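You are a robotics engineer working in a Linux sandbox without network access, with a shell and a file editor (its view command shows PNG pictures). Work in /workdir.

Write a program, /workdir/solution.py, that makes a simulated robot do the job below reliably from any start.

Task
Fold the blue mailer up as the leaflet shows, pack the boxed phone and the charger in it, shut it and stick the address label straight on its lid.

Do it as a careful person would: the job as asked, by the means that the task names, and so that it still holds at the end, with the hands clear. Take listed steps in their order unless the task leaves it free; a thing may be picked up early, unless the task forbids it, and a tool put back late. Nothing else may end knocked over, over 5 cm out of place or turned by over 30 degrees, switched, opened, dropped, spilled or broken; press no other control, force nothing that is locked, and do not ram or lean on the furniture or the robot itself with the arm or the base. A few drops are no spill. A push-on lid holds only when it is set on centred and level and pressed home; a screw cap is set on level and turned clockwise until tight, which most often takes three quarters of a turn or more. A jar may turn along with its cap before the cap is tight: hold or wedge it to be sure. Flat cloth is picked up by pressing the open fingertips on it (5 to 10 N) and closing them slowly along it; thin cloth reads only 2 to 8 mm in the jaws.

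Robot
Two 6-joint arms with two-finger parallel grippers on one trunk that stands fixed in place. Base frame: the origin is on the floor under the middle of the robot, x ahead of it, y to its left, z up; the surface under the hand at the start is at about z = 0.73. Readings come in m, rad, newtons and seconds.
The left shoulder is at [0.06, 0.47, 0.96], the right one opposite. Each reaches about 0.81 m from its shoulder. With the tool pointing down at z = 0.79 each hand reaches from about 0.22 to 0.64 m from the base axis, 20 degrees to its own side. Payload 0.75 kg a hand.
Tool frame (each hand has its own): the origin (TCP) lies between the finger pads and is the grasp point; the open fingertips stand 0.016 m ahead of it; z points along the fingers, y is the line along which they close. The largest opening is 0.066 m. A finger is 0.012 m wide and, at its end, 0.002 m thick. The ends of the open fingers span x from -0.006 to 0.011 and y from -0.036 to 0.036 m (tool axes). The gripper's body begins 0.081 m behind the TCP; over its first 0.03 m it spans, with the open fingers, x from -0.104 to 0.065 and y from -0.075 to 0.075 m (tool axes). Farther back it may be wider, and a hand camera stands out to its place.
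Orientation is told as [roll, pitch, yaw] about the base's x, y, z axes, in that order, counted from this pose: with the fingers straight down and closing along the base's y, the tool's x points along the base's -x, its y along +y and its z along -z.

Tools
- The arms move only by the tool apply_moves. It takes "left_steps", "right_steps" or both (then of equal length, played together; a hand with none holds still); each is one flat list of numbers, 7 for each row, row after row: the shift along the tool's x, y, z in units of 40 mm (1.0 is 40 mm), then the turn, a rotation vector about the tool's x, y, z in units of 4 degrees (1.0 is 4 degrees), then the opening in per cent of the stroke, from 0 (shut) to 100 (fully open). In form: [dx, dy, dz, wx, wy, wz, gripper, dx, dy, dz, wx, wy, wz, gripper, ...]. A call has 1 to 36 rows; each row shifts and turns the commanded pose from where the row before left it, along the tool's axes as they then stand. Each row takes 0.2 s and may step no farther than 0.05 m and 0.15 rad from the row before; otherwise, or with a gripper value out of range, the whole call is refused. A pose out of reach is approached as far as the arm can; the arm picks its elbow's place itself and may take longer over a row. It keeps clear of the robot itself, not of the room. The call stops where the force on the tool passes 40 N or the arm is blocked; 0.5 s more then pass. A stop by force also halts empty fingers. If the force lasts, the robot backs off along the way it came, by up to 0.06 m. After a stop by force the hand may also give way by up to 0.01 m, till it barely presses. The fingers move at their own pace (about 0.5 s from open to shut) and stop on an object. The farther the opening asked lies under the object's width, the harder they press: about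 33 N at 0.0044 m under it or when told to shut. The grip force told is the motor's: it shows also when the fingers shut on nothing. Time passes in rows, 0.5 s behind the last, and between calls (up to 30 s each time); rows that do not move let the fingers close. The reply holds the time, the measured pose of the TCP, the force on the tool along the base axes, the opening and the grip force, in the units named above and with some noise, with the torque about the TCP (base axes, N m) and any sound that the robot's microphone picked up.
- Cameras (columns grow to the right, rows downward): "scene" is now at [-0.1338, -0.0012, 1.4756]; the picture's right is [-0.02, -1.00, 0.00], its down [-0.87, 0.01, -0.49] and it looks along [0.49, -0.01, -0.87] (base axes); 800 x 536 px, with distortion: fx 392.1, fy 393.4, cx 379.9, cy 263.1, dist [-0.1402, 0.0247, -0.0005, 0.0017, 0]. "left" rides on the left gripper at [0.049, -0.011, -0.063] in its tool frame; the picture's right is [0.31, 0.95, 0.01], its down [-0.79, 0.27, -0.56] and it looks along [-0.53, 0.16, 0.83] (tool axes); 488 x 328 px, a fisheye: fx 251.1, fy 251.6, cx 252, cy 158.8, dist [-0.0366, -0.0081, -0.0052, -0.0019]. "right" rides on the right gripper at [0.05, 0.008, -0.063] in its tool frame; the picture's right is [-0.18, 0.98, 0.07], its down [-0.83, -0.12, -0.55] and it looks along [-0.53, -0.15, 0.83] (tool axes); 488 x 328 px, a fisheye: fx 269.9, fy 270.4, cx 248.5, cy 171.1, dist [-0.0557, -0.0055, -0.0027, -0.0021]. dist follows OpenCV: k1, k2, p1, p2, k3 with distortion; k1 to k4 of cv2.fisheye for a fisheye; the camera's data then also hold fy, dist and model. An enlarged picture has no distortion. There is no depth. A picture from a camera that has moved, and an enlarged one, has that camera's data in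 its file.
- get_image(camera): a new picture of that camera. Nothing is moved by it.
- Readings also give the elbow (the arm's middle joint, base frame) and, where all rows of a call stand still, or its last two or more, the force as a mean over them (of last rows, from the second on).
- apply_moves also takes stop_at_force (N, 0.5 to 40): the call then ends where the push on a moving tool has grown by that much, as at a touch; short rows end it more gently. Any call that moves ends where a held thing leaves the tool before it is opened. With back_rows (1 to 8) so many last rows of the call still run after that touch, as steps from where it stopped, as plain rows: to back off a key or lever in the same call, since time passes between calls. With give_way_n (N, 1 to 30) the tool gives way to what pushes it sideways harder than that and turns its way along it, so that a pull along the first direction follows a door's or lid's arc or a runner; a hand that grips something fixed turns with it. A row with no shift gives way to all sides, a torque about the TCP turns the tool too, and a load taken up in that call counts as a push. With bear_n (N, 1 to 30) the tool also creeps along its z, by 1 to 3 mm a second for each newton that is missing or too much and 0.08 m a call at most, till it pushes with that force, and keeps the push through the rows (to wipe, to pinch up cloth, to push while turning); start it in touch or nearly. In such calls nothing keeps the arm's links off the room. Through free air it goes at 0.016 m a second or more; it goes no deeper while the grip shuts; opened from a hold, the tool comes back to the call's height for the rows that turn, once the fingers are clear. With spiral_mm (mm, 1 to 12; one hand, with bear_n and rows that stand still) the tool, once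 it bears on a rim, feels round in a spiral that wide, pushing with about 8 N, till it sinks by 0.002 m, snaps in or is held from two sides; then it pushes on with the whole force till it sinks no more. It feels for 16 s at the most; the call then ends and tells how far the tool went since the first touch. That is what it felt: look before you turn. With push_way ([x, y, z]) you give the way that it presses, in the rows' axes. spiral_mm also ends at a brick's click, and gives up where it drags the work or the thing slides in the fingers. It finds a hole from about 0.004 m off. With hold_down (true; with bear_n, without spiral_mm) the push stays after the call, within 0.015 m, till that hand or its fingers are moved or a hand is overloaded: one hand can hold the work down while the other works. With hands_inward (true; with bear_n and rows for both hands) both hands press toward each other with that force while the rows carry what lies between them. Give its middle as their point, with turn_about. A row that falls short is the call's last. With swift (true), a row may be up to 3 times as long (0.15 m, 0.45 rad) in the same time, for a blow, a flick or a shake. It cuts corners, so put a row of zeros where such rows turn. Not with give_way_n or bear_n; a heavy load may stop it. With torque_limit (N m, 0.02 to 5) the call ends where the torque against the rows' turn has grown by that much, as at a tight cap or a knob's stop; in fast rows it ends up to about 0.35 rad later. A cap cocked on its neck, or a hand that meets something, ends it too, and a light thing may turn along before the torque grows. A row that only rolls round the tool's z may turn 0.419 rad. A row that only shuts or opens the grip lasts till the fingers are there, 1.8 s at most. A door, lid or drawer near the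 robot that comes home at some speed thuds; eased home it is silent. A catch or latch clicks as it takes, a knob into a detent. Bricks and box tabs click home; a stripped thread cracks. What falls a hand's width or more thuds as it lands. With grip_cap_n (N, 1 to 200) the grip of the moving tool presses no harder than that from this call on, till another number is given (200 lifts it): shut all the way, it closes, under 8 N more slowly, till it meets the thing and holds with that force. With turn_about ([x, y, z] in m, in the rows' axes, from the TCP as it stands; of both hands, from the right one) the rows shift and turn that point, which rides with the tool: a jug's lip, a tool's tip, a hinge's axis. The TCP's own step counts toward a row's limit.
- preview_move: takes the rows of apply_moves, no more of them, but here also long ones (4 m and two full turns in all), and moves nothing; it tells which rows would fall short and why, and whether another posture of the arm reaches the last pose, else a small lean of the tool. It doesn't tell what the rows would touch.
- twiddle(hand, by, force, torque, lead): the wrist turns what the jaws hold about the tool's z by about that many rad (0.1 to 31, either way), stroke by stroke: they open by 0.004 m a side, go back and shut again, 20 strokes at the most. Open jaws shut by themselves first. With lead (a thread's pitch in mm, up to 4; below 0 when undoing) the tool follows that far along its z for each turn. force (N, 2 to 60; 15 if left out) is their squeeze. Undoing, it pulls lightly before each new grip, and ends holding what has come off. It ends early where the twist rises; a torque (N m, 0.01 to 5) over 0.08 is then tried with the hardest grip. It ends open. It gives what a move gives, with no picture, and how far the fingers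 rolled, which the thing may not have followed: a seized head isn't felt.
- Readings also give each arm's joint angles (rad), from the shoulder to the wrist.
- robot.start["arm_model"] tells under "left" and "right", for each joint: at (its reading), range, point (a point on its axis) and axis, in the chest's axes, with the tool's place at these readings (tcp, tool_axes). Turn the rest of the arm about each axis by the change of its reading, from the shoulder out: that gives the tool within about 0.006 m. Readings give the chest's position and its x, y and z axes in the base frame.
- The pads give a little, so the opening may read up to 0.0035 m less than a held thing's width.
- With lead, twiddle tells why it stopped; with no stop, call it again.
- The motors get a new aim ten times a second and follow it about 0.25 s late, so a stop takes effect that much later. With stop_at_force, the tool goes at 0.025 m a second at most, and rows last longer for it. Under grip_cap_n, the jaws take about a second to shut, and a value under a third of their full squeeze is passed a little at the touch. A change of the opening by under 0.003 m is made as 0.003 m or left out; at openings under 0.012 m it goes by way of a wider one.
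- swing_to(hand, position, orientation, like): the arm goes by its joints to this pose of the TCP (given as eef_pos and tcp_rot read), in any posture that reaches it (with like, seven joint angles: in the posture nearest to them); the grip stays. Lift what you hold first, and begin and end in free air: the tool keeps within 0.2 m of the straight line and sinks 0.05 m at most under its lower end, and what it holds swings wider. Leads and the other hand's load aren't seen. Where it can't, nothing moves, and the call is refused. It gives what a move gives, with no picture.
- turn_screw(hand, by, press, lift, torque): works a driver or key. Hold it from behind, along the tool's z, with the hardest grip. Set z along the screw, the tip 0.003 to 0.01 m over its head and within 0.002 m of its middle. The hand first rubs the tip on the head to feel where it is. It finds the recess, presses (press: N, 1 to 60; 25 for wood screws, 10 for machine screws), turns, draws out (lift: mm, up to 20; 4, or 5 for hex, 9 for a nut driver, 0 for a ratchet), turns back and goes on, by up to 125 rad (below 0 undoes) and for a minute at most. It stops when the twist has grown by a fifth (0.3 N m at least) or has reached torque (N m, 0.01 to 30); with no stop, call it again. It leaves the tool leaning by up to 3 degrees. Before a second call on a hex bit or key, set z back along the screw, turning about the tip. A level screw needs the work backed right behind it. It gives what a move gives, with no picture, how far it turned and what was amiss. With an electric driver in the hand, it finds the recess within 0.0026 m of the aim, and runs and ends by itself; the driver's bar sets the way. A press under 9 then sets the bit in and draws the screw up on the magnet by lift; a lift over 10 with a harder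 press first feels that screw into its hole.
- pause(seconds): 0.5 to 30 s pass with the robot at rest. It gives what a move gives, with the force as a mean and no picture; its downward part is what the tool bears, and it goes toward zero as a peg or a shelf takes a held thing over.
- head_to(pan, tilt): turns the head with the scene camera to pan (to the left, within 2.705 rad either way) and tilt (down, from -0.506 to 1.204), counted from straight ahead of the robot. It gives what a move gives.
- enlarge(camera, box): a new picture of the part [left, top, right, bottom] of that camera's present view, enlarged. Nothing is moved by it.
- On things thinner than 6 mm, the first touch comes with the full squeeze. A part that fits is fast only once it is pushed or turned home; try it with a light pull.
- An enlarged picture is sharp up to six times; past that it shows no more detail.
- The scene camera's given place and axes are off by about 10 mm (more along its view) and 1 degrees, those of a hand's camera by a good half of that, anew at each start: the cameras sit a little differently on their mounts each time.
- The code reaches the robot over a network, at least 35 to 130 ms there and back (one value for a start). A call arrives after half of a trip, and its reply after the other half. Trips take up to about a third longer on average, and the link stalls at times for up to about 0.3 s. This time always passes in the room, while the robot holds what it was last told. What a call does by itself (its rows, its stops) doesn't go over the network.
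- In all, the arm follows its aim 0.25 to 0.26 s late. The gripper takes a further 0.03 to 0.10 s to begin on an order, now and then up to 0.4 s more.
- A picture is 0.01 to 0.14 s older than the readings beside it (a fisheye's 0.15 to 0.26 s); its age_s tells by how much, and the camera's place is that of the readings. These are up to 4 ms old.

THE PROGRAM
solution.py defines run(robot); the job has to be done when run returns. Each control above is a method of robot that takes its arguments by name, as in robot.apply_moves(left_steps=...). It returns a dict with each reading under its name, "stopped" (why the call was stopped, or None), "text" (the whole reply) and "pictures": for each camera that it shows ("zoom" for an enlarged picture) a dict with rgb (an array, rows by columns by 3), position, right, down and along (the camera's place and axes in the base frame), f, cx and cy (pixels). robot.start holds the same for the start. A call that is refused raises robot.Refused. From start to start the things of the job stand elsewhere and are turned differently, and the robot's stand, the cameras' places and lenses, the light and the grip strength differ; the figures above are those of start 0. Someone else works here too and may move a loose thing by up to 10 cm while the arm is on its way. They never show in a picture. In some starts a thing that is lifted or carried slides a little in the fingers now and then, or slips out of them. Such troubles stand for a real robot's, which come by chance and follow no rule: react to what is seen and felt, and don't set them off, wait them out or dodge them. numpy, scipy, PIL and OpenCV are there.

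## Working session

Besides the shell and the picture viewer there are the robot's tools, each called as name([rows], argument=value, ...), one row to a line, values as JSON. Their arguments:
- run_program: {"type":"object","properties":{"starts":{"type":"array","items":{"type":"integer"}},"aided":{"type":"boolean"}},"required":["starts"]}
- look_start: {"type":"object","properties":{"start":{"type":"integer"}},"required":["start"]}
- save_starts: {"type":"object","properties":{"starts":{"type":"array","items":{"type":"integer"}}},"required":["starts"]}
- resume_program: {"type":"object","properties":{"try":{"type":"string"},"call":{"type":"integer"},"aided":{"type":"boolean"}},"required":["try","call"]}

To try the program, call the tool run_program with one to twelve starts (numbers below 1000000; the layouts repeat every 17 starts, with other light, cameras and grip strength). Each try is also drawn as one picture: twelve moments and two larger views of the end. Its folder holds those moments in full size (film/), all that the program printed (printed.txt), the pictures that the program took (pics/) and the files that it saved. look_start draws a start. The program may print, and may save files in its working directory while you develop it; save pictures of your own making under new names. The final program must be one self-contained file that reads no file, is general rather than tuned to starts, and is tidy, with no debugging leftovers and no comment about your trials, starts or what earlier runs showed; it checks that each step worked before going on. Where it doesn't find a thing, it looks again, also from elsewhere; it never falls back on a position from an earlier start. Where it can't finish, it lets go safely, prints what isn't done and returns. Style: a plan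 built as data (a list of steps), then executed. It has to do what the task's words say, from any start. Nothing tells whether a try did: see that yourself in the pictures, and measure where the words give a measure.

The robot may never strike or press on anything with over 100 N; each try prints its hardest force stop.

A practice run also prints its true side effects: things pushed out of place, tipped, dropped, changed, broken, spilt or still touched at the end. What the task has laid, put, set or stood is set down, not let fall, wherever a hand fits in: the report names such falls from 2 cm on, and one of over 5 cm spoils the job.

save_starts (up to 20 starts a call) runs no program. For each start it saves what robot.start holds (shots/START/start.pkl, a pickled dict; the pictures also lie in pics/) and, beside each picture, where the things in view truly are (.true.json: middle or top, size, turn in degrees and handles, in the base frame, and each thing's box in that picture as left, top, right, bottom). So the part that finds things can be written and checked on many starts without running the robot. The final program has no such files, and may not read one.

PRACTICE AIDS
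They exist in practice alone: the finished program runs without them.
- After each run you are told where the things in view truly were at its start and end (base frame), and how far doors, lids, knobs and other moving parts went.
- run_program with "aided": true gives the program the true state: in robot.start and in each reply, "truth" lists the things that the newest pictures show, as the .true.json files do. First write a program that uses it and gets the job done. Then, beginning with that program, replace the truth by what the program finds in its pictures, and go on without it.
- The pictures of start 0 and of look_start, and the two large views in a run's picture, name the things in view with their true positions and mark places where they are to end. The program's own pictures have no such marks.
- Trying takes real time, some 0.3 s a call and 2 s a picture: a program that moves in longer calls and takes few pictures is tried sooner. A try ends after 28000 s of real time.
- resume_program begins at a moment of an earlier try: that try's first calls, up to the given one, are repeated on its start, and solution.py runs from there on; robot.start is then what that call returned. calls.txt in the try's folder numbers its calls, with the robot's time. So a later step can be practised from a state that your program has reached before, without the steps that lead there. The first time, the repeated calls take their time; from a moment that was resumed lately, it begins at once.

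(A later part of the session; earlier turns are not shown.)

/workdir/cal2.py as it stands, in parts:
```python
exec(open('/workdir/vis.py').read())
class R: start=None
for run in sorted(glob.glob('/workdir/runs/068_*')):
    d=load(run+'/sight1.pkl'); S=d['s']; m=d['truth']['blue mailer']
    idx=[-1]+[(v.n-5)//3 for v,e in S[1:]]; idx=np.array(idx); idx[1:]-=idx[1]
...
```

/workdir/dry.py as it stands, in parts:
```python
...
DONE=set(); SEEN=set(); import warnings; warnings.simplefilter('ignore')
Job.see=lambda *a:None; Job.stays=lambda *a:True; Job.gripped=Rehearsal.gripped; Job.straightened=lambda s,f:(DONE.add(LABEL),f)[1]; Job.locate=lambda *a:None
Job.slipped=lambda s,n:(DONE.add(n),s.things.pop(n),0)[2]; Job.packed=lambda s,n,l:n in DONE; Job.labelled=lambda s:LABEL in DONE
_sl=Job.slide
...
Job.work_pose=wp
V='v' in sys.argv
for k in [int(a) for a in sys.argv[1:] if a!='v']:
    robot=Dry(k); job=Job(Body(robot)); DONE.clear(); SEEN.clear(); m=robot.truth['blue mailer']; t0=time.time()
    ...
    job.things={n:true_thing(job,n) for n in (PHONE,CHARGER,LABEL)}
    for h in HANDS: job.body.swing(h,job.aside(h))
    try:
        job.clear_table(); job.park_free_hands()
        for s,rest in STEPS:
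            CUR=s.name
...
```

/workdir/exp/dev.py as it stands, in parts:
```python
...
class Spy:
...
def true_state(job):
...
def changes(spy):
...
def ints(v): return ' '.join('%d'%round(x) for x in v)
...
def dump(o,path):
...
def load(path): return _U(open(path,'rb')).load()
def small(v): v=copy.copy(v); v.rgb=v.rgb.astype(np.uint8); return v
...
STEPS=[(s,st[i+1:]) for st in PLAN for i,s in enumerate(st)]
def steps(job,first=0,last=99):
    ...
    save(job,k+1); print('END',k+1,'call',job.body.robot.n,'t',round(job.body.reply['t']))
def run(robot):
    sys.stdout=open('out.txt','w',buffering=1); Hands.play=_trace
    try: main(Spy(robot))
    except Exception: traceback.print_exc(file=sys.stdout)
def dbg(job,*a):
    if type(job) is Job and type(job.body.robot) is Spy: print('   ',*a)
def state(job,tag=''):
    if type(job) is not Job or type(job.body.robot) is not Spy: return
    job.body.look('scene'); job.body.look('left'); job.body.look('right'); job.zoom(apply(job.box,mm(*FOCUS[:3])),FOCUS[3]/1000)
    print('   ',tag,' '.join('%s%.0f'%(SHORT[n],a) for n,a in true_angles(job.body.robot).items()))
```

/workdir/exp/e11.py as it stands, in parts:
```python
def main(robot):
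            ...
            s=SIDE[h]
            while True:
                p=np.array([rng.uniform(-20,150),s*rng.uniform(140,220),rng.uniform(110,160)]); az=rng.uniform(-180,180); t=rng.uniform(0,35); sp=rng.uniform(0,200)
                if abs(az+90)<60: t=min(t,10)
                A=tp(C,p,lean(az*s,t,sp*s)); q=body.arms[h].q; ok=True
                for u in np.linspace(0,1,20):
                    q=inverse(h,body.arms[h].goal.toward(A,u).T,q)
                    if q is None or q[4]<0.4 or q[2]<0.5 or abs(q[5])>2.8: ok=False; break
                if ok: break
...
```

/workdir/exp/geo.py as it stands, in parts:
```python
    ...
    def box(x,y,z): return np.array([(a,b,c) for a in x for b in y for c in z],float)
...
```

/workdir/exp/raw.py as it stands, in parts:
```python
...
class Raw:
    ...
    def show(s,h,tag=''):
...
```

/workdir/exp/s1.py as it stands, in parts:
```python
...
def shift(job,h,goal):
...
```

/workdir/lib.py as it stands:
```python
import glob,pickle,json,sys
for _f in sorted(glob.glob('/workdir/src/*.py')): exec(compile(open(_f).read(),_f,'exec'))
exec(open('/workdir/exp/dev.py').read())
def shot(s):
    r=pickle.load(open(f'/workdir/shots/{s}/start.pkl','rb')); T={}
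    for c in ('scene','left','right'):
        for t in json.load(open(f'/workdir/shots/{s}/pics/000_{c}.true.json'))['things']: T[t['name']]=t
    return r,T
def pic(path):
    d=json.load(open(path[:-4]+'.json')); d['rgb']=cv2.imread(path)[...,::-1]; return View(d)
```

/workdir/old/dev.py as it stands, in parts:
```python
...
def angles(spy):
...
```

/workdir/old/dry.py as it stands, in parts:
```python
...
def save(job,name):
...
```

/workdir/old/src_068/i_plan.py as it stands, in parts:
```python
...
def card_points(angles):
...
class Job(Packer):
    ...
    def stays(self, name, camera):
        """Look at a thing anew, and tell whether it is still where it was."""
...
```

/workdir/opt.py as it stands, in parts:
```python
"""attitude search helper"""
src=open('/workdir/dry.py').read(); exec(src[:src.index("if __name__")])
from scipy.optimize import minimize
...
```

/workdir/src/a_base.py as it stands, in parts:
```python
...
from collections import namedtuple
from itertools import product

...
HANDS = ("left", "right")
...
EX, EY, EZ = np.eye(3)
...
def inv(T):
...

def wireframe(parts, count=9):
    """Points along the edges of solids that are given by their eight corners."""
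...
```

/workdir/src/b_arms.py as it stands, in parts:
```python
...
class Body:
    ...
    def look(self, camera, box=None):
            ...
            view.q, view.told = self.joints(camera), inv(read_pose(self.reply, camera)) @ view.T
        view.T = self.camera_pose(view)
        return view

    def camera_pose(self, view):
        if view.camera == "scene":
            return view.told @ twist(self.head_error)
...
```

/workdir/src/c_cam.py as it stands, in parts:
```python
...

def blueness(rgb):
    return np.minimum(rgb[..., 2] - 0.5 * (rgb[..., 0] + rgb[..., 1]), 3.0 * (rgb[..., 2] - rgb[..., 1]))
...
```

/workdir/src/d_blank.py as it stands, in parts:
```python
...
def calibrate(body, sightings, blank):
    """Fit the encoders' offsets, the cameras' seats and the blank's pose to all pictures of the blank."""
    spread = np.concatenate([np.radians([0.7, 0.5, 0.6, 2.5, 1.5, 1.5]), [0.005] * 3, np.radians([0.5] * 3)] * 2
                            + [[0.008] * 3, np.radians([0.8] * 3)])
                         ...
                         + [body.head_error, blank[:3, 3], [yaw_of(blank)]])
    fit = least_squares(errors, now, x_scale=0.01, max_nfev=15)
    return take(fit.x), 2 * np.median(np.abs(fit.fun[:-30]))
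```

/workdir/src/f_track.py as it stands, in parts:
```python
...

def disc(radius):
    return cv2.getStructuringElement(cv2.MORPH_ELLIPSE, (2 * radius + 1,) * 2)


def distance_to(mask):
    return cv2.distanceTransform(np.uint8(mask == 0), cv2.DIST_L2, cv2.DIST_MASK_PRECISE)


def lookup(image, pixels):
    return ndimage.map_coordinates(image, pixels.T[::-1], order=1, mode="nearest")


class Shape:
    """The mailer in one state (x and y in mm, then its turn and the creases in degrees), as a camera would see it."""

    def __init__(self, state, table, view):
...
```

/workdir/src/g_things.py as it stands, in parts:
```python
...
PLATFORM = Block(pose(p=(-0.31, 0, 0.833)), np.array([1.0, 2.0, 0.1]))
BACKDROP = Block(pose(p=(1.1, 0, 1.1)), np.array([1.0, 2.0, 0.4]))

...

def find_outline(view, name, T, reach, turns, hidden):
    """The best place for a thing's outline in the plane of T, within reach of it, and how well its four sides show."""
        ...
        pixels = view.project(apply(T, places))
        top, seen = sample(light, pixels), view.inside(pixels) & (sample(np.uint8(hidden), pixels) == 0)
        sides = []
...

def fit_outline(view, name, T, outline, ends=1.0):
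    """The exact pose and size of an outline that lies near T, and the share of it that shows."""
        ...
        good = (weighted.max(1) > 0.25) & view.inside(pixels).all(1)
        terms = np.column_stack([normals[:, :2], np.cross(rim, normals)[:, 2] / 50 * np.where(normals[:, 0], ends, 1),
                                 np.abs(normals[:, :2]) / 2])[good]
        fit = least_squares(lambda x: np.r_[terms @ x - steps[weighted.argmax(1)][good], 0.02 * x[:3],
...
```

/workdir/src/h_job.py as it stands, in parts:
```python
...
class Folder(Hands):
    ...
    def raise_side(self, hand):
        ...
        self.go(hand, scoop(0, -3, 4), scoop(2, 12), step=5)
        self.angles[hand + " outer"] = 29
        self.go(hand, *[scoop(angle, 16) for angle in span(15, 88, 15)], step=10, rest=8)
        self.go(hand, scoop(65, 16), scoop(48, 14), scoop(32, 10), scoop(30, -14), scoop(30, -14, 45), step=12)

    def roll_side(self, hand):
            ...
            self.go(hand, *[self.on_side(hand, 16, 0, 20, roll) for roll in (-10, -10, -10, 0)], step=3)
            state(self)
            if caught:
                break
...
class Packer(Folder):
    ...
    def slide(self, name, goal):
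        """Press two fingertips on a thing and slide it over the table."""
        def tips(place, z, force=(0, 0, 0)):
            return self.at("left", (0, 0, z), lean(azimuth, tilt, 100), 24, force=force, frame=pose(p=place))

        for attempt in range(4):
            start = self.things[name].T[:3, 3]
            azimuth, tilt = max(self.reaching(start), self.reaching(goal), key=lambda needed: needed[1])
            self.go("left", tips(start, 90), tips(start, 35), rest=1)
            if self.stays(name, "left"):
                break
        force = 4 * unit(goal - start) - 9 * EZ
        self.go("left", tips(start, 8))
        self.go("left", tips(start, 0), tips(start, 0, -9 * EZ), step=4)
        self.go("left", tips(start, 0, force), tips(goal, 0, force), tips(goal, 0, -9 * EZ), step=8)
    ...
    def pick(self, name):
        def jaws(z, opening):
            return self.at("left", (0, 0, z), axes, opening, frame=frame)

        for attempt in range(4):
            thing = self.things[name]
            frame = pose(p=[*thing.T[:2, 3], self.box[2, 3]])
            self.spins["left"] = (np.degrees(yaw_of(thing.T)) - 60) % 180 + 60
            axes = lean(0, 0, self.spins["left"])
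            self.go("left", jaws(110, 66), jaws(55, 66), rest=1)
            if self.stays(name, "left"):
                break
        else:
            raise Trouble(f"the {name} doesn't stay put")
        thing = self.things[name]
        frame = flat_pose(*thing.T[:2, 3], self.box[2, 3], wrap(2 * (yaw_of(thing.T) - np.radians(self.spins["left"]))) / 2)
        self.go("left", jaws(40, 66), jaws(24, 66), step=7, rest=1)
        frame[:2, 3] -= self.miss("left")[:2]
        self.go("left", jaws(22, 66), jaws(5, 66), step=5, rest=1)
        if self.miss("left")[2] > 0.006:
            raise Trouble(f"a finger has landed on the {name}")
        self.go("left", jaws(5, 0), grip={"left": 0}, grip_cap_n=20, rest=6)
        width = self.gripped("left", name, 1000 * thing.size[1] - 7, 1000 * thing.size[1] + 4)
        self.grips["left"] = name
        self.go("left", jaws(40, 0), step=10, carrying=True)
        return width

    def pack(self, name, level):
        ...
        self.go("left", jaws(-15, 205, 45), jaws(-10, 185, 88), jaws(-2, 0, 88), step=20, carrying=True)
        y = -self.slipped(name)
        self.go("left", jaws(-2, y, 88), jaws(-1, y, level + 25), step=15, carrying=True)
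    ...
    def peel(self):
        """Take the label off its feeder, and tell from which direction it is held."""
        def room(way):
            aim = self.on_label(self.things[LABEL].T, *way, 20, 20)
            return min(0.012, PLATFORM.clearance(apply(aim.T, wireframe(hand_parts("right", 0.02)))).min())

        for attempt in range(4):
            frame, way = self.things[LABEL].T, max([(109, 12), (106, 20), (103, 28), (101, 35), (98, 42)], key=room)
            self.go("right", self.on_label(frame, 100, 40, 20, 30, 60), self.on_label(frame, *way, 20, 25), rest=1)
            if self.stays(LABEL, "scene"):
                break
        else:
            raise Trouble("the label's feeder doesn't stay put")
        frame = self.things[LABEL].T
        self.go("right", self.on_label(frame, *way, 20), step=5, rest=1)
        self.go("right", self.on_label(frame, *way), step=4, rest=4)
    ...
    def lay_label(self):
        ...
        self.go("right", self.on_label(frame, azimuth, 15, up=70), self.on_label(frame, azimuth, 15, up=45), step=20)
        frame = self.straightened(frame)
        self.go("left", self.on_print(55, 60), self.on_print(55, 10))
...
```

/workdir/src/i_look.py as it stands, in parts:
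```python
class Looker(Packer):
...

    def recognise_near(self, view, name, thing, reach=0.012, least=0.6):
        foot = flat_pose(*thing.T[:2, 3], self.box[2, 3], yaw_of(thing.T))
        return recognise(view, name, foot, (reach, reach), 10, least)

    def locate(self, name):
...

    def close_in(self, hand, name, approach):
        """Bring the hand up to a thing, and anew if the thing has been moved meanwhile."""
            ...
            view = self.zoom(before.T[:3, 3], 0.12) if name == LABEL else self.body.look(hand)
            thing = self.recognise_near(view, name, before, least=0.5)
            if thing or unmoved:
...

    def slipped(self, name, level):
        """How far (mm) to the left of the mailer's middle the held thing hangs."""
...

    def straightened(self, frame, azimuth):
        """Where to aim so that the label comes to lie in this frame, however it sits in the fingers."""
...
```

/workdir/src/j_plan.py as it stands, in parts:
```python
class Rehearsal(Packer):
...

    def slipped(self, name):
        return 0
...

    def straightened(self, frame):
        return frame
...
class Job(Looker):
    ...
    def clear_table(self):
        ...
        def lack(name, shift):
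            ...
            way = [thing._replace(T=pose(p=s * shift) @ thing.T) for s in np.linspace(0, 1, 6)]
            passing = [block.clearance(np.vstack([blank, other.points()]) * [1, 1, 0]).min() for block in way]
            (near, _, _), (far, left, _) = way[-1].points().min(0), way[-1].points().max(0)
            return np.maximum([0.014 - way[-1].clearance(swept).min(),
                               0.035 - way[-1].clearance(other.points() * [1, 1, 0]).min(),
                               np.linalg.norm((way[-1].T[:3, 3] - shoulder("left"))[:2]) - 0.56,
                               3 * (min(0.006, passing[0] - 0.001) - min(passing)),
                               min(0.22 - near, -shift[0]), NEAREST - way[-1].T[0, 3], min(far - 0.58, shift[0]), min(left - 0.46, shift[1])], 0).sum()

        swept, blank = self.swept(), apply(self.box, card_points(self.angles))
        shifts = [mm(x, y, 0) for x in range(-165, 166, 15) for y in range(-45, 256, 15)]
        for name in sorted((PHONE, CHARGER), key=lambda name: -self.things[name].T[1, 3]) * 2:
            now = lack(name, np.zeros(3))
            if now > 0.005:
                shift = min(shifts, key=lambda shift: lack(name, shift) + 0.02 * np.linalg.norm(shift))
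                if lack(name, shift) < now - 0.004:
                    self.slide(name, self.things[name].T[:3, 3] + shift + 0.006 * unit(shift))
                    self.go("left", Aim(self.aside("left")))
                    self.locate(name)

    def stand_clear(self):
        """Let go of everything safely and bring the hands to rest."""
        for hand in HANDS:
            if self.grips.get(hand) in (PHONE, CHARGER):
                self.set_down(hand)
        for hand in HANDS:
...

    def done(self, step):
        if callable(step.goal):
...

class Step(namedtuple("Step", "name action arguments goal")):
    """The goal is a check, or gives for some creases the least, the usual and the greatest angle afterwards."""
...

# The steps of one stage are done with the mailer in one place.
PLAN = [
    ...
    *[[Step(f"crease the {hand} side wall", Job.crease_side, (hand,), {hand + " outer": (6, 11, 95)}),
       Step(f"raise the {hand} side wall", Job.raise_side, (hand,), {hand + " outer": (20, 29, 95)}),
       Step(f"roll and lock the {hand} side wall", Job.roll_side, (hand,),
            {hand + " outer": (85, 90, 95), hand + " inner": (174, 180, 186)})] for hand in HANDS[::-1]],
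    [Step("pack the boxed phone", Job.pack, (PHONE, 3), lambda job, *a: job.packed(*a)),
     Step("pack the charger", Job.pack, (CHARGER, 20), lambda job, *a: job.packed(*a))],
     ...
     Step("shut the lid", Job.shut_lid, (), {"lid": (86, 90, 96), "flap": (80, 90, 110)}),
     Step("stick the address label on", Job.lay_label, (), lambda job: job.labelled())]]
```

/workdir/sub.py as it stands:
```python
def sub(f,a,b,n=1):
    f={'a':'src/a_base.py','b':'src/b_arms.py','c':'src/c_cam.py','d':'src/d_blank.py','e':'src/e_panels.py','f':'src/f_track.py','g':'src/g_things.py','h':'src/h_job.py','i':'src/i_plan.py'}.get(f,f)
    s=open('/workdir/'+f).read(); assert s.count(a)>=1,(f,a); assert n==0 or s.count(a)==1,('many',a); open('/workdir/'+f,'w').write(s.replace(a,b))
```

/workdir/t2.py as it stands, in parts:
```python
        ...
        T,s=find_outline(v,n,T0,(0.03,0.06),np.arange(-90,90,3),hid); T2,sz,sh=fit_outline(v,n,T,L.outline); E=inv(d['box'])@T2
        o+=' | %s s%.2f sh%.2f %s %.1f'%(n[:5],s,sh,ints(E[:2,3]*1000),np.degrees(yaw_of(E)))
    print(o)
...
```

```bash
cd /workdir && sed -i "s#'i':'src/i_plan.py'#'i':'src/i_look.py','j':'src/j_plan.py'#" sub.py && ./ed <<'EOF'
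sub('a','''def wireframe(''','''def arm_parts(hand, T, opening):
    """Convex solids that enclose an arm and its hand."""
    joints = forward(hand, inverse(hand, T))[1]
    chain = [joints[0], joints[2], joints[3], apply(T, mm(0, 0, -150))]
    ball = np.vstack([cuboid(*[(-36, 36)] * 3), 0.06 * np.eye(3), -0.06 * np.eye(3)])
    return [*apply(T, hand_parts(hand, opening)), *(np.vstack([a + ball, b + ball]) for a, b in zip(chain, chain[1:]))]


def wireframe(''')
sub('b','''        view.T = self.camera_pose(view)
        return view
''','''        view.T = self.camera_pose(view)
        view.hidden = cover(view, [part for hand in HANDS if camera == "scene"
                                   for part in arm_parts(hand, self.where(hand), self.reply[hand + "_grip_width"])])
        return view
''')
sub('f','''def disc(radius):
    return cv2.getStructuringElement(cv2.MORPH_ELLIPSE, (2 * radius + 1,) * 2)


''','')
sub('c','''def blueness(''','''def disc(radius):
    return cv2.getStructuringElement(cv2.MORPH_ELLIPSE, (2 * radius + 1,) * 2)


def cover(view, solids):
    """The part of a picture that convex solids take up, with a margin."""
    image = np.zeros(view.size[::-1], np.uint8)
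    for corners in solids:
        cv2.fillConvexPoly(image, cv2.convexHull(np.int32(view.project(corners))), 1)
    return cv2.dilate(image, disc(12)) > 0


def blueness(''')
sub('f','''class Shape:
    """The mailer in one state (x and y in mm, then its turn and the creases in degrees), as a camera would see it."""
''','''def mailer_state(box, angles):
    """The mailer's x and y in mm, then its turn and the creases in degrees."""
    return np.r_[1000 * box[:2, 3], np.degrees(yaw_of(box)), [angles[name] for name in CREASES]]


class Shape:
    """The mailer in one state, as a camera would see it."""
''')
sub('g','''BACKDROP =''','''PLATFORM_EDGE = cuboid((100, 192), (-400, 400), (833,))
BACKDROP =''')
sub('g','def find_outline(view, name, T, reach, turns, hidden):','def find_outline(view, name, T, reach, turns):')
sub('g','np.uint8(hidden)','np.uint8(view.hidden)')
open('/workdir/src/g_things.py','a').write('''

def recognise(view, name, foot, reach, turn_range, least=0.6):
    """A thing as a block, if it shows within reach of the pose that its foot should have."""
    look = LOOKS[name]
    T, score = find_outline(view, name, foot @ pose(p=look.height * EZ), reach, span(-turn_range, turn_range, 3))
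    T, outline, share = fit_outline(view, name, T, look.outline)
    inside = view.project(apply(T, cuboid(*[range(-300, 301, 100)] * 2, (0,)) * [*outline, 0]))
    if min(score, share) < least or lookup(np.float32(blue_mask(view.rgb)), inside).mean() > 0.35:
        return None
    size = look.size + [*(outline - look.outline) * (name == CHARGER), 0]
    return Block(T @ pose(p=max(0, size[2] - look.height) * EZ), size)
''')
sub('g','def fit_outline(view, name, T, outline, ends=1.0):','def fit_outline(view, name, T, outline):')
sub('g','''np.cross(rim, normals)[:, 2] / 50 * np.where(normals[:, 0], ends, 1),
                                 np.abs''','''np.cross(rim, normals)[:, 2] / 50, np.abs''')
sub('d','''    """Fit the encoders' offsets, the cameras' seats and the blank's pose to all pictures of the blank."""
''','''    """Fit the encoders' offsets and the cameras' seats; give the blank's pose and the sightings that agree on it."""
    sightings = [(view, edges) for view, edges in sightings if edges]
''')
sub('d','''    fit = least_squares(errors, now, x_scale=0.01, max_nfev=15)
    return take(fit.x), 2 * np.median(np.abs(fit.fun[:-30]))
''','''    while True:
        blank = take(least_squares(errors, now, x_scale=0.01, loss="soft_l1", f_scale=3, max_nfev=20).x)
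        misfits = [np.abs(edge_errors(view, inv(blank) @ body.camera_pose(view), edges)).mean() for view, edges in sightings]
        if max(misfits) < 2.5 or len(sightings) == 1:
            return blank, sightings
        del sightings[np.argmax(misfits)]
''')
# slide / pick / peel
sub('h','''        def tips(place, z, force=(0, 0, 0)):
            return self.at("left", (0, 0, z), lean(azimuth, tilt, 100), 24, force=force, frame=pose(p=place))

        for attempt in range(4):
            start = self.things[name].T[:3, 3]
            azimuth, tilt = max(self.reaching(start), self.reaching(goal), key=lambda needed: needed[1])
            self.go("left", tips(start, 90), tips(start, 35), rest=1)
            if self.stays(name, "left"):
                break
        force = 4 * unit(goal - start) - 9 * EZ
        self.go("left", tips(start, 8))
''','''        def tips(place, z, force=(0, 0, 0), opening=24):
            azimuth, tilt = max(map(self.reaching, (self.things[name].T[:3, 3], goal)), key=lambda needed: needed[1])
            return self.at("left", (0, 0, z), lean(azimuth, tilt, 100), opening, force=force, frame=pose(p=place))

        start = self.close_in("left", name, lambda thing: [tips(thing.T[:3, 3], z, opening=66) for z in (90, 45)]).T[:3, 3]
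        force = 4 * unit(goal - start) - 9 * EZ
        self.go("left", tips(start, 25), tips(start, 8))
''')
sub('h','''        def jaws(z, opening):
            return self.at("left", (0, 0, z), axes, opening, frame=frame)

        for attempt in range(4):
            thing = self.things[name]
            frame = pose(p=[*thing.T[:2, 3], self.box[2, 3]])
            self.spins["left"] = (np.degrees(yaw_of(thing.T)) - 60) % 180 + 60
            axes = lean(0, 0, self.spins["left"])
            self.go("left", jaws(110, 66), jaws(55, 66), rest=1)
            if self.stays(name, "left"):
                break
        else:
            raise Trouble(f"the {name} doesn't stay put")
        thing = self.things[name]
        frame = flat_pose(*thing.T[:2, 3], self.box[2, 3], wrap(2 * (yaw_of(thing.T) - np.radians(self.spins["left"]))) / 2)
        self.go("left", jaws(40, 66), jaws(24, 66), step=7, rest=1)
        frame[:2, 3] -= self.miss("left")[:2]
        self.go("left", jaws(22, 66), jaws(5, 66), step=5, rest=1)
        if self.miss("left")[2] > 0.006:
            raise Trouble(f"a finger has landed on the {name}")
        self.go("left", jaws(5, 0), grip={"left": 0}, grip_cap_n=20, rest=6)
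        width = self.gripped("left", name, 1000 * thing.size[1] - 7, 1000 * thing.size[1] + 4)
        self.grips["left"] = name
        self.go("left", jaws(40, 0), step=10, carrying=True)
        return width
''','''        def jaws(thing, z, opening=66):
            self.spins["left"] += np.degrees(wrap(2 * (yaw_of(thing.T) - np.radians(self.spins["left"])))) / 2
            return self.at("left", (0, 0, z), lean(0, 0, self.spins["left"]), opening,
                           frame=pose(p=[*thing.T[:2, 3], self.box[2, 3]]))

        def approach(thing):
            self.spins["left"] = 150
            return jaws(thing, 110), jaws(thing, 55)

        thing = self.close_in("left", name, approach)
        self.go("left", jaws(thing, 40), jaws(thing, 24), step=7, rest=1)
        thing = thing._replace(T=pose(p=-self.miss("left")) @ thing.T)
        self.go("left", jaws(thing, 22), jaws(thing, 5), step=5, rest=1)
        if self.miss("left")[2] > 0.006:
            raise Trouble(f"a finger has landed on the {name}")
        self.go("left", jaws(thing, 5, 0), grip={"left": 0}, grip_cap_n=20, rest=6)
        width = self.gripped("left", name, 1000 * thing.size[1] - 7, 1000 * thing.size[1] + 5)
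        self.grips["left"] = name
        self.go("left", jaws(thing, 40, 0), step=10, carrying=True)
        return width
''')
sub('h','y = -self.slipped(name)','y = -self.slipped(name, 80)')
sub('h','''        def room(way):
            aim = self.on_label(self.things[LABEL].T, *way, 20, 20)
            return min(0.012, PLATFORM.clearance(apply(aim.T, wireframe(hand_parts("right", 0.02)))).min())

        for attempt in range(4):
            frame, way = self.things[LABEL].T, max([(109, 12), (106, 20), (103, 28), (101, 35), (98, 42)], key=room)
            self.go("right", self.on_label(frame, 100, 40, 20, 30, 60), self.on_label(frame, *way, 20, 25), rest=1)
            if self.stays(LABEL, "scene"):
                break
        else:
            raise Trouble("the label's feeder doesn't stay put")
        frame = self.things[LABEL].T
''','''        def way_to(label):
            def room(way):
                aim = self.on_label(label.T, *way, 20, 20)
                return min(0.012, PLATFORM.clearance(apply(aim.T, wireframe(hand_parts("right", 0.02)))).min())

            return max([(109, 12), (106, 20), (103, 28), (101, 35), (98, 42)], key=room)

        label = self.close_in("right", LABEL, lambda label: [self.on_label(label.T, 100, 40, 20, 30, 60),
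                                                             self.on_label(label.T, *way_to(label), 20, 25)])
        frame, way = label.T, way_to(label)
''')
sub('h','frame = self.straightened(frame)','frame = self.straightened(frame, azimuth)')
sub('h','self.angles[hand + " outer"] = 29','self.angles[hand + " outer"] = 40')
sub('h','''scoop(65, 16), scoop(48, 14), scoop(32, 10), scoop(30, -14), scoop(30, -14, 45)''','''scoop(65, 16), scoop(48, 14), scoop(34, 10), scoop(32, -14), scoop(32, -14, 45)''')
sub('j','(20, 29, 95)','(24, 40, 95)')
sub('j','''    def slipped(self, name):''','''    def slipped(self, name, level):''')
sub('j','''    def straightened(self, frame):''','''    def straightened(self, frame, azimuth):''')
sub('i','''    def close_in(''','''    def clutter(self):
        """Points on the table's left part where other things than the job's show."""
        view = self.zoom(np.array([0.44, 0.3, self.box[2, 3]]), 0.33)
        grid = np.stack(np.meshgrid(np.arange(0.21, 0.66, 0.002), np.arange(0.2, 0.58, 0.002), self.box[2, 3]), -1)[:, :, 0]
        pixels = view.project(grid)
        shades = np.log(sample(cv2.GaussianBlur(view.rgb, (0, 0), 1), pixels) + 10)
        edges = cv2.morphologyEx(shades, cv2.MORPH_GRADIENT, disc(1)).max(2) > 0.11
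        known = view.hidden | cover(view, [PLATFORM_EDGE, *(self.things[name].points() for name in (PHONE, CHARGER)),
                                           apply(self.box, card_points(self.angles))])
        edges = edges & view.inside(pixels) & (sample(np.uint8(known), pixels) == 0)
        return grid[::3, ::3][(edges & (cv2.blur(np.float32(edges), (5, 5)) > 0.3))[::3, ::3]]

    def close_in(''')
sub('j','''            passing = [block.clearance(np.vstack([blank, other.points()]) * [1, 1, 0]).min() for block in way]
''','''            passing = [block.clearance(np.vstack([blank, other.points(), clutter]) * [1, 1, 0]).min() for block in way]
''')
sub('j','''                               np.linalg.norm((way[-1].T[:3, 3] - shoulder("left"))[:2]) - 0.56,
''','''                               0.05 - thing.size[1] / 2 - way[-1].clearance(clutter).min(initial=1),
                               np.linalg.norm((way[-1].T[:3, 3] - shoulder("left"))[:2]) - 0.56,
''')
sub('j','''                               min(0.22 - near, -shift[0]), NEAREST - way[-1].T[0, 3], min(far - 0.58, shift[0]), min(left - 0.46, shift[1])], 0).sum()

        swept, blank = self.swept(), apply(self.box, card_points(self.angles))
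        shifts = [mm(x, y, 0) for x in range(-165, 166, 15) for y in range(-45, 256, 15)]
''','''                               min(0.22 - near, -shift[0]), NEAREST - way[-1].T[0, 3],
                               min(far - 0.58, shift[0]), min(left - 0.46, shift[1])], 0).sum()

        for name in (LABEL, PHONE, CHARGER):
            self.locate(name)
        self.go("left", self.aside("left"))
        swept, blank, clutter = self.swept(), apply(self.box, card_points(self.angles)), self.clutter()
        shifts = [mm(x, y, 0) for x in range(-165, 166, 15) for y in range(-75, 256, 15)]
''')
sub('j','''                    self.go("left", Aim(self.aside("left")))
                    self.locate(name)
''','''                    self.locate(name)
        self.park_free_hands()
        self.see()
''')
EOF
cat > t3.py <<'EOF'
exec(open('/workdir/vis.py').read())
class R: start=None
for run in sorted(glob.glob('runs/068_*')):
    d=load(run+'/sight1.pkl'); S=d['s']; b=Body(R); b.head_error=d['head']; t0=time.time()
    B,s=calibrate(b,S,d['blank']); print(run,len(S),len(s),B[:3,3]*1000,'%.1fs'%(time.time()-t0),' '.join('%.1f'%np.abs(edge_errors(v,inv(B)@b.camera_pose(v),ed)).mean() for v,ed in S))
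for f in sorted(glob.glob('runs/0[56][489]_*/area_*.pkl')+glob.glob('runs/0[56][489]_*/thing_*.pkl'),key=lambda f:(f.split('/')[1],f[-7:])):
    d=ld(f); v=d['view']; n=d['name']; t=d['truth'][n]; z=d['box'][2,3]
    v.hidden=cover(v,[p for h,(T,o) in d['hands'].items() if v.camera=='scene' for p in arm_parts(h,T,o)])
    TT=flat_pose(*t['centre'][:2],z,np.radians(t['yaw']+90*(n==LABEL))); L=LOOKS[n]
    a=(pose(p=(0.44,-0.27 if n==LABEL else 0.27,z)),(0.25,0.3),90) if 'area' in f else (TT,(0.012,0.012),10)
    T,s=find_outline(v,n,a[0]@pose(p=L.height*EZ),a[1],span(-a[2],a[2],3)); T,sz,sh=fit_outline(v,n,T,L.outline)
    e=(T-TT)[:2,3]*1000
    if min(s,sh)<0.75 or np.abs(e).max()>10 or v.camera!='scene': print(f[5:],v.camera,n[:5],'s%.2f sh%.2f'%(s,sh),e,sz*1000,bool(recognise(v,n,*a,0.4)))
EOF
python3 t3.py
```

```text
runs/068_start10 30 28 [269.   20.8 728.3] 4.3s 0.3 0.4 0.3 0.4 0.4 0.3 0.4 0.3 0.4 0.3 0.3 0.4 0.3 0.4 0.4 0.4 0.3 0.4 0.5 0.4 68.1 0.3 0.4 0.4 0.4 0.2 0.3 0.3 0.3 3.5
runs/068_start13 30 30 [326.1 -90.2 719.8] 1.8s 0.2 0.3 0.2 0.3 0.3 0.3 0.3 0.3 0.3 0.2 0.3 0.2 0.2 0.2 0.5 0.2 0.3 0.2 0.3 0.2 0.4 0.2 0.5 0.2 0.4 0.4 0.3 0.3 0.2 0.4
runs/068_start14 29 29 [356.1  66.2 733. ] 1.5s 0.3 0.2 0.5 0.3 0.7 0.3 0.4 0.2 0.5 0.3 0.5 0.3 0.5 0.3 0.9 0.4 0.6 0.7 0.3 0.7 0.3 0.5 0.5 0.6 0.3 0.4 0.2 0.6 0.3
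runs/068_start15 31 31 [366.1 -40.2 726.8] 1.6s 0.2 0.4 0.2 0.7 0.3 0.4 0.3 0.4 0.3 0.5 0.3 0.4 0.3 0.8 0.5 0.7 0.2 0.5 0.4 0.4 0.4 0.4 0.3 0.4 0.2 0.5 0.3 0.5 0.3 0.4 0.4
runs/068_start5 31 31 [295.3  75.9 729.9] 1.8s 0.2 0.3 0.3 0.4 0.4 0.3 0.3 0.3 0.3 0.3 0.4 0.3 0.5 0.3 0.4 0.3 0.3 0.2 0.3 0.3 0.4 0.3 0.4 0.3 0.5 0.3 0.3 0.3 0.3 0.2 0.2
runs/068_start6 31 31 [331.2 -60.2 730.5] 1.4s 0.2 0.2 0.3 0.3 0.2 0.3 0.2 0.2 0.3 0.3 0.3 0.3 0.3 0.3 0.4 0.3 0.3 0.4 0.5 0.4 0.5 0.4 0.4 0.4 0.4 0.5 0.3 0.3 0.3 0.4 0.4
054_start13/thing_038.pkl left charg s0.81 sh0.87 [-2.2 -3.4] [56.7 39.5] True
054_start13/thing_047.pkl left boxed s0.87 sh0.93 [-2.7 -5.1] [133.1  56.5] True
054_start14/thing_038.pkl left boxed s0.75 sh0.75 [-3.3  6. ] [129.7  55. ] True
054_start5/thing_038.pkl left boxed s0.41 sh0.62 [-1.2  4.9] [132.   55.6] True
054_start5/thing_047.pkl left charg s0.69 sh0.92 [-0.4  0.4] [61.8 43.9] True
059_start13/area_035.pkl scene addre s0.98 sh1.00 [-10.   -1.2] [77.3 56.2] True
059_start13/thing_036.pkl scene addre s0.98 sh1.00 [-10.4  -1.2] [76.8 55.9] True
059_start13/thing_038.pkl left charg s0.80 sh0.85 [-2.3 -3.7] [57.  39.5] True
059_start13/thing_047.pkl left boxed s0.89 sh0.92 [-2.7 -5.6] [133.9  56.7] True
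059_start13/thing_362.pkl left boxed s0.54 sh0.82 [-0.8 -5.3] [132.   56.5] True
059_start13/thing_372.pkl left boxed s0.52 sh0.73 [-2.  -4.7] [132.   56.4] True
059_start13/thing_374.pkl left boxed s0.54 sh0.82 [-2.9 -4.6] [132.   56.1] True
059_start13/thing_391.pkl left boxed s0.43 sh0.57 [-2. -5.] [132.   56.6] True
059_start13/thing_393.pkl left boxed s0.55 sh0.82 [-1.6 -4.8] [132.   56.5] True
059_start13/thing_403.pkl left boxed s0.32 sh0.38 [-1.   7.3] [132.   56.4] False
059_start13/thing_405.pkl left boxed s0.49 sh0.67 [-1.6 -4.1] [132.   56.1] True
059_start13/thing_407.pkl left boxed s0.55 sh0.82 [-1.5 -4.1] [132.   56.3] True
059_start14/thing_038.pkl left boxed s0.77 sh0.75 [-3.  6.] [129.8  55.1] True
059_start5/thing_038.pkl left boxed s0.40 sh0.58 [-1.3  5.7] [132.   55.2] False
059_start5/thing_047.pkl left charg s0.68 sh0.92 [-0.2  0.2] [61.8 44. ] True
059_start8/thing_038.pkl left charg s0.77 sh0.90 [ 2.7 -3.6] [58.2 39.6] True
059_start8/thing_314.pkl left boxed s0.91 sh0.87 [ 1.8 -2.2] [131.6  56.1] True
059_start8/thing_331.pkl left charg s0.94 sh0.97 [ 3.1 -3.3] [58.  39.7] True
068_start10/area_052.pkl scene boxed s0.97 sh1.00 [ 1.1 11.3] [131.1  55.5] True
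068_start10/thing_053.pkl scene boxed s1.00 sh1.00 [ 1.  11.2] [130.9  55.4] True
068_start10/area_056.pkl scene addre s0.94 sh0.97 [24.7 11.8] [77.4 56.5] True
068_start10/thing_057.pkl scene addre s0.16 sh0.73 [21.4 12.2] [70.4 56.9] False
068_start13/area_056.pkl scene addre s0.98 sh1.00 [-11.6  -2.5] [77.3 56.3] True
068_start13/thing_057.pkl scene addre s0.98 sh1.00 [-11.8  -2.6] [76.9 55.9] True
```

```bash
cd /workdir && ./ed <<'EOF'
sub('g','''    size = look.size + [*(outline - look.outline) * (name == CHARGER), 0]
    return Block(T @ pose(p=max(0, size[2] - look.height) * EZ), size)
''','''    return Block(T @ pose(p=max(0, look.size[2] - look.height) * EZ), look.size)
''')
sub('h','1000 * thing.size[1] - 7, 1000 * thing.size[1] + 5)','1000 * thing.size[1] - 9, 1000 * thing.size[1] + 5)')
sub('i','least=0.5)','least=0.45)')
sub('i','''    def recognise_near(self, view, name, thing, reach=0.012, least=0.6):
        foot = flat_pose(*thing.T[:2, 3], self.box[2, 3], yaw_of(thing.T))
        return recognise(view, name, foot, (reach, reach), 10, least)
''','''    def recognise_near(self, view, name, thing, least=0.6):
        return recognise(view, name, flat_pose(*thing.T[:2, 3], self.box[2, 3], yaw_of(thing.T)), (0.012, 0.012), 10, least)
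''')
s=open('/workdir/src/j_plan.py').read()
a=s.index('    def done(self, step):'); b=s.index('class Step(')
s=s[:a]+'''    def done(self, step, slack):
        if callable(step.goal):
            return step.goal(self, *step.arguments)
        return all(low - slack <= self.angles[name] <= high + slack for name, (low, _, high) in step.goal.items())

    def prepare(self, step):
        for attempt in range(3):
            try:
                return step.action(self)
            except Trouble as trouble:
                print(f"{step.name}: {trouble}")
                self.stand_clear()
        raise Trouble("it didn't work in three tries")

    def carry_out(self, step, following):
        if not callable(step.goal) and self.done(step, 0):
            return
        for attempt in range(4):
            try:
                self.make_room([step] + following)
                step.action(self, *step.arguments)
                self.park_free_hands()
            except Trouble as trouble:
                print(f"{step.name}: {trouble}")
                self.stand_clear()
            self.angles.update(step.expected())
            self.see(*step.expected())
            if self.done(step, attempt):
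                return
        raise Trouble("it didn't work in four tries")


'''+s[b:]
s=s.replace('''# The steps of one stage''','''PREPARATION = [Step("find the mailer", Job.survey, (), {}), Step("find the things and make room", Job.clear_table, (), {})]

# The steps of one stage''')
s=s.replace('lambda job, *a: job.packed(*a)','Job.packed').replace('lambda job: job.labelled()','Job.labelled')
s+='''

def run(robot):
    job = Job(Body(robot))
    todo = [step.name for stage in [PREPARATION] + PLAN for step in stage]
    try:
        for step in PREPARATION:
            job.prepare(step)
            todo.pop(0)
        for stage in PLAN:
            for number, step in enumerate(stage, 1):
                job.carry_out(step, stage[number:])
                todo.pop(0)
        print("The mailer is packed, shut and labelled.")
    except Trouble as trouble:
        print(f"Stopped: {trouble}. Not done: {'; '.join(todo)}.")
        with suppress(Trouble):
            job.stand_clear()
'''
open('/workdir/src/j_plan.py','w').write(s)
sub('a','from itertools','from contextlib import suppress\nfrom itertools')
sub('j','''        """Let go of everything safely and bring the hands to rest."""
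''','''        """Let go of everything safely and bring the hands to rest."""
        if self.box is None:
            return
''')
sub('h','            state(self)\n','')
EOF
cat > exp/truth.py <<'EOF'
def hands_now(job): return {h:(job.body.where(h),job.body.reply[h+'_grip_width']) for h in HANDS}
def true_thing(job,name):
    t=job.body.robot.truth[name]; s=np.array(t['size'])
    if name==LABEL: return Block(flat_pose(*t['centre'][:2],job.box[2,3]+FEEDER_HEIGHT,np.radians(t['yaw']+90)),mm(76,56,0))
    return Block(flat_pose(*t['centre'][:2],job.box[2,3]+s[2],np.radians(t['yaw'])),s)
def _tracker(job,_f=Looker.tracker):
    t=_f(job); fit=t.fit
    def f(before,expected,changed):
        x=fit(before,expected,changed); r=job.body.robot; B,A=true_state(job); a=dict(zip(CREASES,x[3:]))
        dump(dict(view=small(t.view),box=job.box,angles=dict(job.angles),before=before,names=changed,B=B,A=A,hands=hands_now(job),unknown=np.packbits(t.card==0)),'see_%03d.pkl'%r.n)
        print('#%d SEE t%d m%.3f box(%.0f %.0f y%.1f)'%(r.n,job.body.reply['t'],t.misfit(x),*x[:3]),'' if B is None else 'err(%s %.1f)'%(ints(x[:2]-1000*B[:2,3]),x[2]-np.degrees(yaw_of(B))),
              ' '.join('%s%.0f'%(SHORT[n],a[n])+('/%.0f'%A[n] if n in A else '') for i,n in enumerate(CREASES) if n in changed or abs(x[3+i]-before[3+i])>3 or abs(a[n]-A.get(n,a[n]))>4),'|',changes(r))
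        return x
    t.fit=f; return t
Looker.tracker=_tracker
_rec=recognise; _fo=find_outline; _fi=fit_outline; LAST={}
def find_outline(*a): r=_fo(*a); LAST['s']=r[1]; return r
def fit_outline(*a): r=_fi(*a); LAST['f']=r; return r
def recognise(view,name,*a):
    b=_rec(view,name,*a); r=LAST['robot']; T,sz,sh=LAST['f']; t=r.truth.get(name)
    dump(dict(view=small(view),name=name,args=a,truth=t),'rec_%03d.pkl'%r.n)
    print('#%d REC'%r.n,name[:5],view.camera,'yes' if b else 'NO','s%.2f sh%.2f'%(LAST['s'],sh),ints(T[:2,3]*1000),'y%.1f'%np.degrees(yaw_of(T)),
          'err(%s %.1f)'%(ints((T[:2,3]-t['centre'][:2])*1000),np.degrees(wrap(2*(yaw_of(T)-np.radians(t['yaw']+90*(name==LABEL))))/2)) if t else '','|',changes(r))
    return b
_init=Spy.__init__
def _i(s,robot): _init(s,robot); LAST['robot']=s
Spy.__init__=_i
EOF
cat > exp/all.py <<'EOF'
def main(robot):
    job=Job(Body(robot)); job.prepare(PREPARATION[0]); save(job,'cal'); print('CAL call',robot.n,job.box[:3,3]*1000,np.degrees(yaw_of(job.box)))
    job.prepare(PREPARATION[1]); steps(job)
EOF
python3 - <<'EOF'
s=open('/workdir/dry.py').read()
s=s.replace("Job.stays=lambda *a:True;","Job.close_in=lambda s,h,n,ap:(s.go(h,*ap(s.things[n])),s.things[n])[1]; Job.clutter=lambda s:CLUT(s);").replace("lambda s,f:(DONE","lambda s,f,a:(DONE").replace("Job.slipped=lambda s,n:","Job.slipped=lambda s,n,l:")
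s=s.replace("Job.packed=lambda s,n,l:n in DONE; Job.labelled=lambda s:LABEL in DONE","Job.shows=lambda s,n,*a:n in DONE and Block(np.eye(4),0)")
s=s.replace("job.body.swing(h,job.aside(h))","job.body.swing(h,job.aside(h).T)").replace("job.clear_table(); job.park_free_hands()","job.clear_table()")
s=s.replace("V='v' in sys.argv","""V='v' in sys.argv; IMS=[]
def CLUT(s):
    r=s.body.robot.start; v=View(r['pictures']['scene']); v.rgb=cv2.resize(v.rgb,None,fx=2.5,fy=2.5,interpolation=cv2.INTER_CUBIC); v.f*=2.5; v.c=(v.c+.5)*2.5-.5; v.size=np.array(v.rgb.shape[1::-1])
    v.camera='scene'; v.told=v.T; e=match_blank(v,s.box)
    if e: v.T=v.T@twist(least_squares(lambda x:np.r_[edge_errors(v,inv(s.box)@v.T@twist(x),e),x/0.003],np.zeros(6),x_scale=.01).x)
    v.hidden=cover(v,[p for h in HANDS for p in arm_parts(h,read_pose(r,h),.066)]); s.zoom=lambda *a:v; c=Looker.clutter(s); s.v=v
    for p in v.project(c): cv2.circle(v.rgb,tuple(np.int32(p)),3,(255,0,0),-1)
    return c""")
s=s.replace("        for s,rest in STEPS:","""        for n in (PHONE,CHARGER): [cv2.circle(job.v.rgb,tuple(np.int32(p)),2,(0,200,0),-1) for p in job.v.project(job.things[n].points())]
        IMS.append(sample(job.v.rgb,job.v.project(np.stack(np.meshgrid(np.arange(.72,.18,-.002),np.arange(.62,0,-.002),job.box[2,3],indexing='ij'),-1)[:,:,0])))
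        for s,rest in STEPS*('c' not in sys.argv):""").replace("if a!='v'","if a not in 'vc'")
s+="""
while len(IMS)%6: IMS.append(IMS[0]*0)
cv2.imwrite('/workdir/pics/dry%s.png'%sys.argv[1],np.vstack([np.hstack(IMS[i:i+6]) for i in range(0,len(IMS),6)])[...,::-1])
"""
open('/workdir/dry.py','w').write(s)
EOF
(OMP_NUM_THREADS=1 python3 dry.py 0 1 2 3 4 5 6 7 8 > /tmp/d0.txt 2>&1 & OMP_NUM_THREADS=1 python3 dry.py 9 10 11 12 13 14 15 16 > /tmp/d9.txt 2>&1; wait); cat /tmp/d0.txt /tmp/d9.txt | grep -v "^ pose.*| $" | cut -c1-150
```

```text
[ WARN:0@352.544] global loadsave.cpp:1063 imwrite_ Unsupported depth image for selected encoder is fallbacked to CV_8U.
START 0 [0.317, -0.063, 0.732] 3.0
 slide boxed phone 469 300 -> 299 393
 slide charger 259 244 -> 292 179
 slide charger 292 179 -> 462 272
  swing_back<fold_back:267 l charger -1(ld405)
  release<fold_back:57 l charger 3(ld405)
 pose fold the tuck flap 356 51 0 | Rq5:13
 t 1077 cpu 41
START 1 [0.324, -0.037, 0.734] -4.0
 slide boxed phone 395 352 -> 475 400
 slide charger 270 309 -> 288 274
 pose fold the tuck flap 354 55 0 | feed10 Rq5:12
 t 1064 cpu 42
START 2 [0.351, -0.075, 0.733] -15.0
 slide boxed phone 492 336 -> 527 354
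 pose fold the tuck flap 356 49 0 | Rq5:14
 t 1052 cpu 41
START 3 [0.335, 0.025, 0.737] -10.0
 slide charger 388 339 -> 355 389
 pose crease the right side  360 101 -5 | feed11 Rq2:14
  <lambda><peel:63 r plat 2(rrail)
 t 1049 cpu 41
START 4 [0.355, -0.042, 0.727] 2.0
 slide boxed phone 532 398 -> 532 377
 slide charger 443 217 -> 554 217
 pose fold the tuck flap 356 65 0 | Rq5:11
 t 1063 cpu 42
START 5 [0.294, 0.073, 0.732] -33.0
 slide boxed phone 418 439 -> 352 439
 slide charger 267 320 -> 288 320
 slide boxed phone 352 439 -> 373 439
 pose lift the edge of the f 356 111 -4 | label6 feed11 plat6 Lq5:6 Lq6:10
 pose crease the right side  356 20 -14 | label14 feed7 Rq5:13
 pose fold the tuck flap 356 116 1 | back11 feed6 Rq5:10
 t 1071 cpu 42
START 6 [0.334, -0.061, 0.733] 8.0
 slide charger 332 326 -> 364 437
 slide boxed phone 450 225 -> 514 289
  release<fold_back:58 l boxed phone 2(ld405)
 t 1061 cpu 37
START 7 [0.326, -0.028, 0.729] -4.0
 slide boxed phone 386 406 -> 320 406
 slide charger 543 123 -> 543 249
 pose fold the tuck flap 356 84 0 | Rq5:8
 t 1069 cpu 33
START 8 [0.338, 0.002, 0.728] 7.0
 slide boxed phone 522 420 -> 522 399
 slide charger 520 267 -> 556 267
 pose fold the tuck flap 356 79 0 | Rq5:9
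 t 1059 cpu 33
[ WARN:0@322.088] global loadsave.cpp:1063 imwrite_ Unsupported depth image for selected encoder is fallbacked to CV_8U.
START 9 [0.308, 0.054, 0.722] 1.0
 slide charger 467 295 -> 500 360
 slide boxed phone 594 256 -> 573 256
 slide charger 500 360 -> 500 396
 slide boxed phone 573 256 -> 573 292
 pose lift the edge of the f 365 61 -2 | plat13
 t 1059 cpu 40
START 10 [0.269, 0.019, 0.732] -7.0
 slide charger 249 375 -> 345 407
 slide boxed phone 466 292 -> 513 403
 pose lift the edge of the f 365 115 -1 | feed1 plat13 Lq5:6 Lq6:13 Rq2:6
  release<fold_back:58 l boxed phone 2(ld405)
  fold_ear<fold_back_ear:317 r address label 4(rd405)
 pose crease the right side  369 66 -7 | label1 feed1
 pose fold the tuck flap 356 116 1 | back11 feed7 Rq5:9
 t 1065 cpu 42
START 11 [0.313, 0.065, 0.732] -12.0
 slide charger 281 327 -> 297 393
 slide boxed phone 544 259 -> 544 370
 pose lift the edge of the f 369 101 0 | feed10 Lq5:11 Rq2:11
 pose crease the right side  350 95 -10 | feed6 Lq5:10 Rq5:13
 pose fold the tuck flap 356 91 0 | feed11 Rq5:8
 t 1068 cpu 42
START 12 [0.347, -0.018, 0.736] -3.0
 slide boxed phone 420 395 -> 501 395
 slide charger 282 345 -> 363 345
 slide charger 363 345 -> 379 426
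 pose fold the tuck flap 356 100 1 | back11 Rq5:11
 t 1079 cpu 42
START 13 [0.332, -0.087, 0.721] -6.0
 slide charger 268 262 -> 287 281
 slide boxed phone 537 73 -> 522 304
 t 1061 cpu 44
START 14 [0.358, 0.063, 0.735] -36.0
 slide charger 524 381 -> 524 360
 slide boxed phone 635 186 -> 586 251
 t 1060 cpu 42
START 15 [0.374, -0.041, 0.73] 12.0
 slide charger 252 354 -> 302 321
 slide boxed phone 520 188 -> 520 314
 t 1061 cpu 36
START 16 [0.358, -0.077, 0.733] 11.0
 slide charger 345 270 -> 313 189
 slide boxed phone 452 228 -> 502 195
 slide charger 313 189 -> 334 189
  raise_back<carry_out:251 l boxed phone -2(lf2)
  move_mailer<make_room:197 l+r charger 2(lf1)
  raise_side<carry_out:370 l charger -5(lf1)
 pose fold the tuck flap 356 71 0 | Rq5:10
 t 1073 cpu 34
```

```bash
cd /workdir && python3 -c "
import cv2,numpy as np
cv2.imwrite('pics/m.png',np.vstack([cv2.imread('pics/dry0.png'),cv2.imread('pics/dry9.png')]))"
```

```text
(no output)
```

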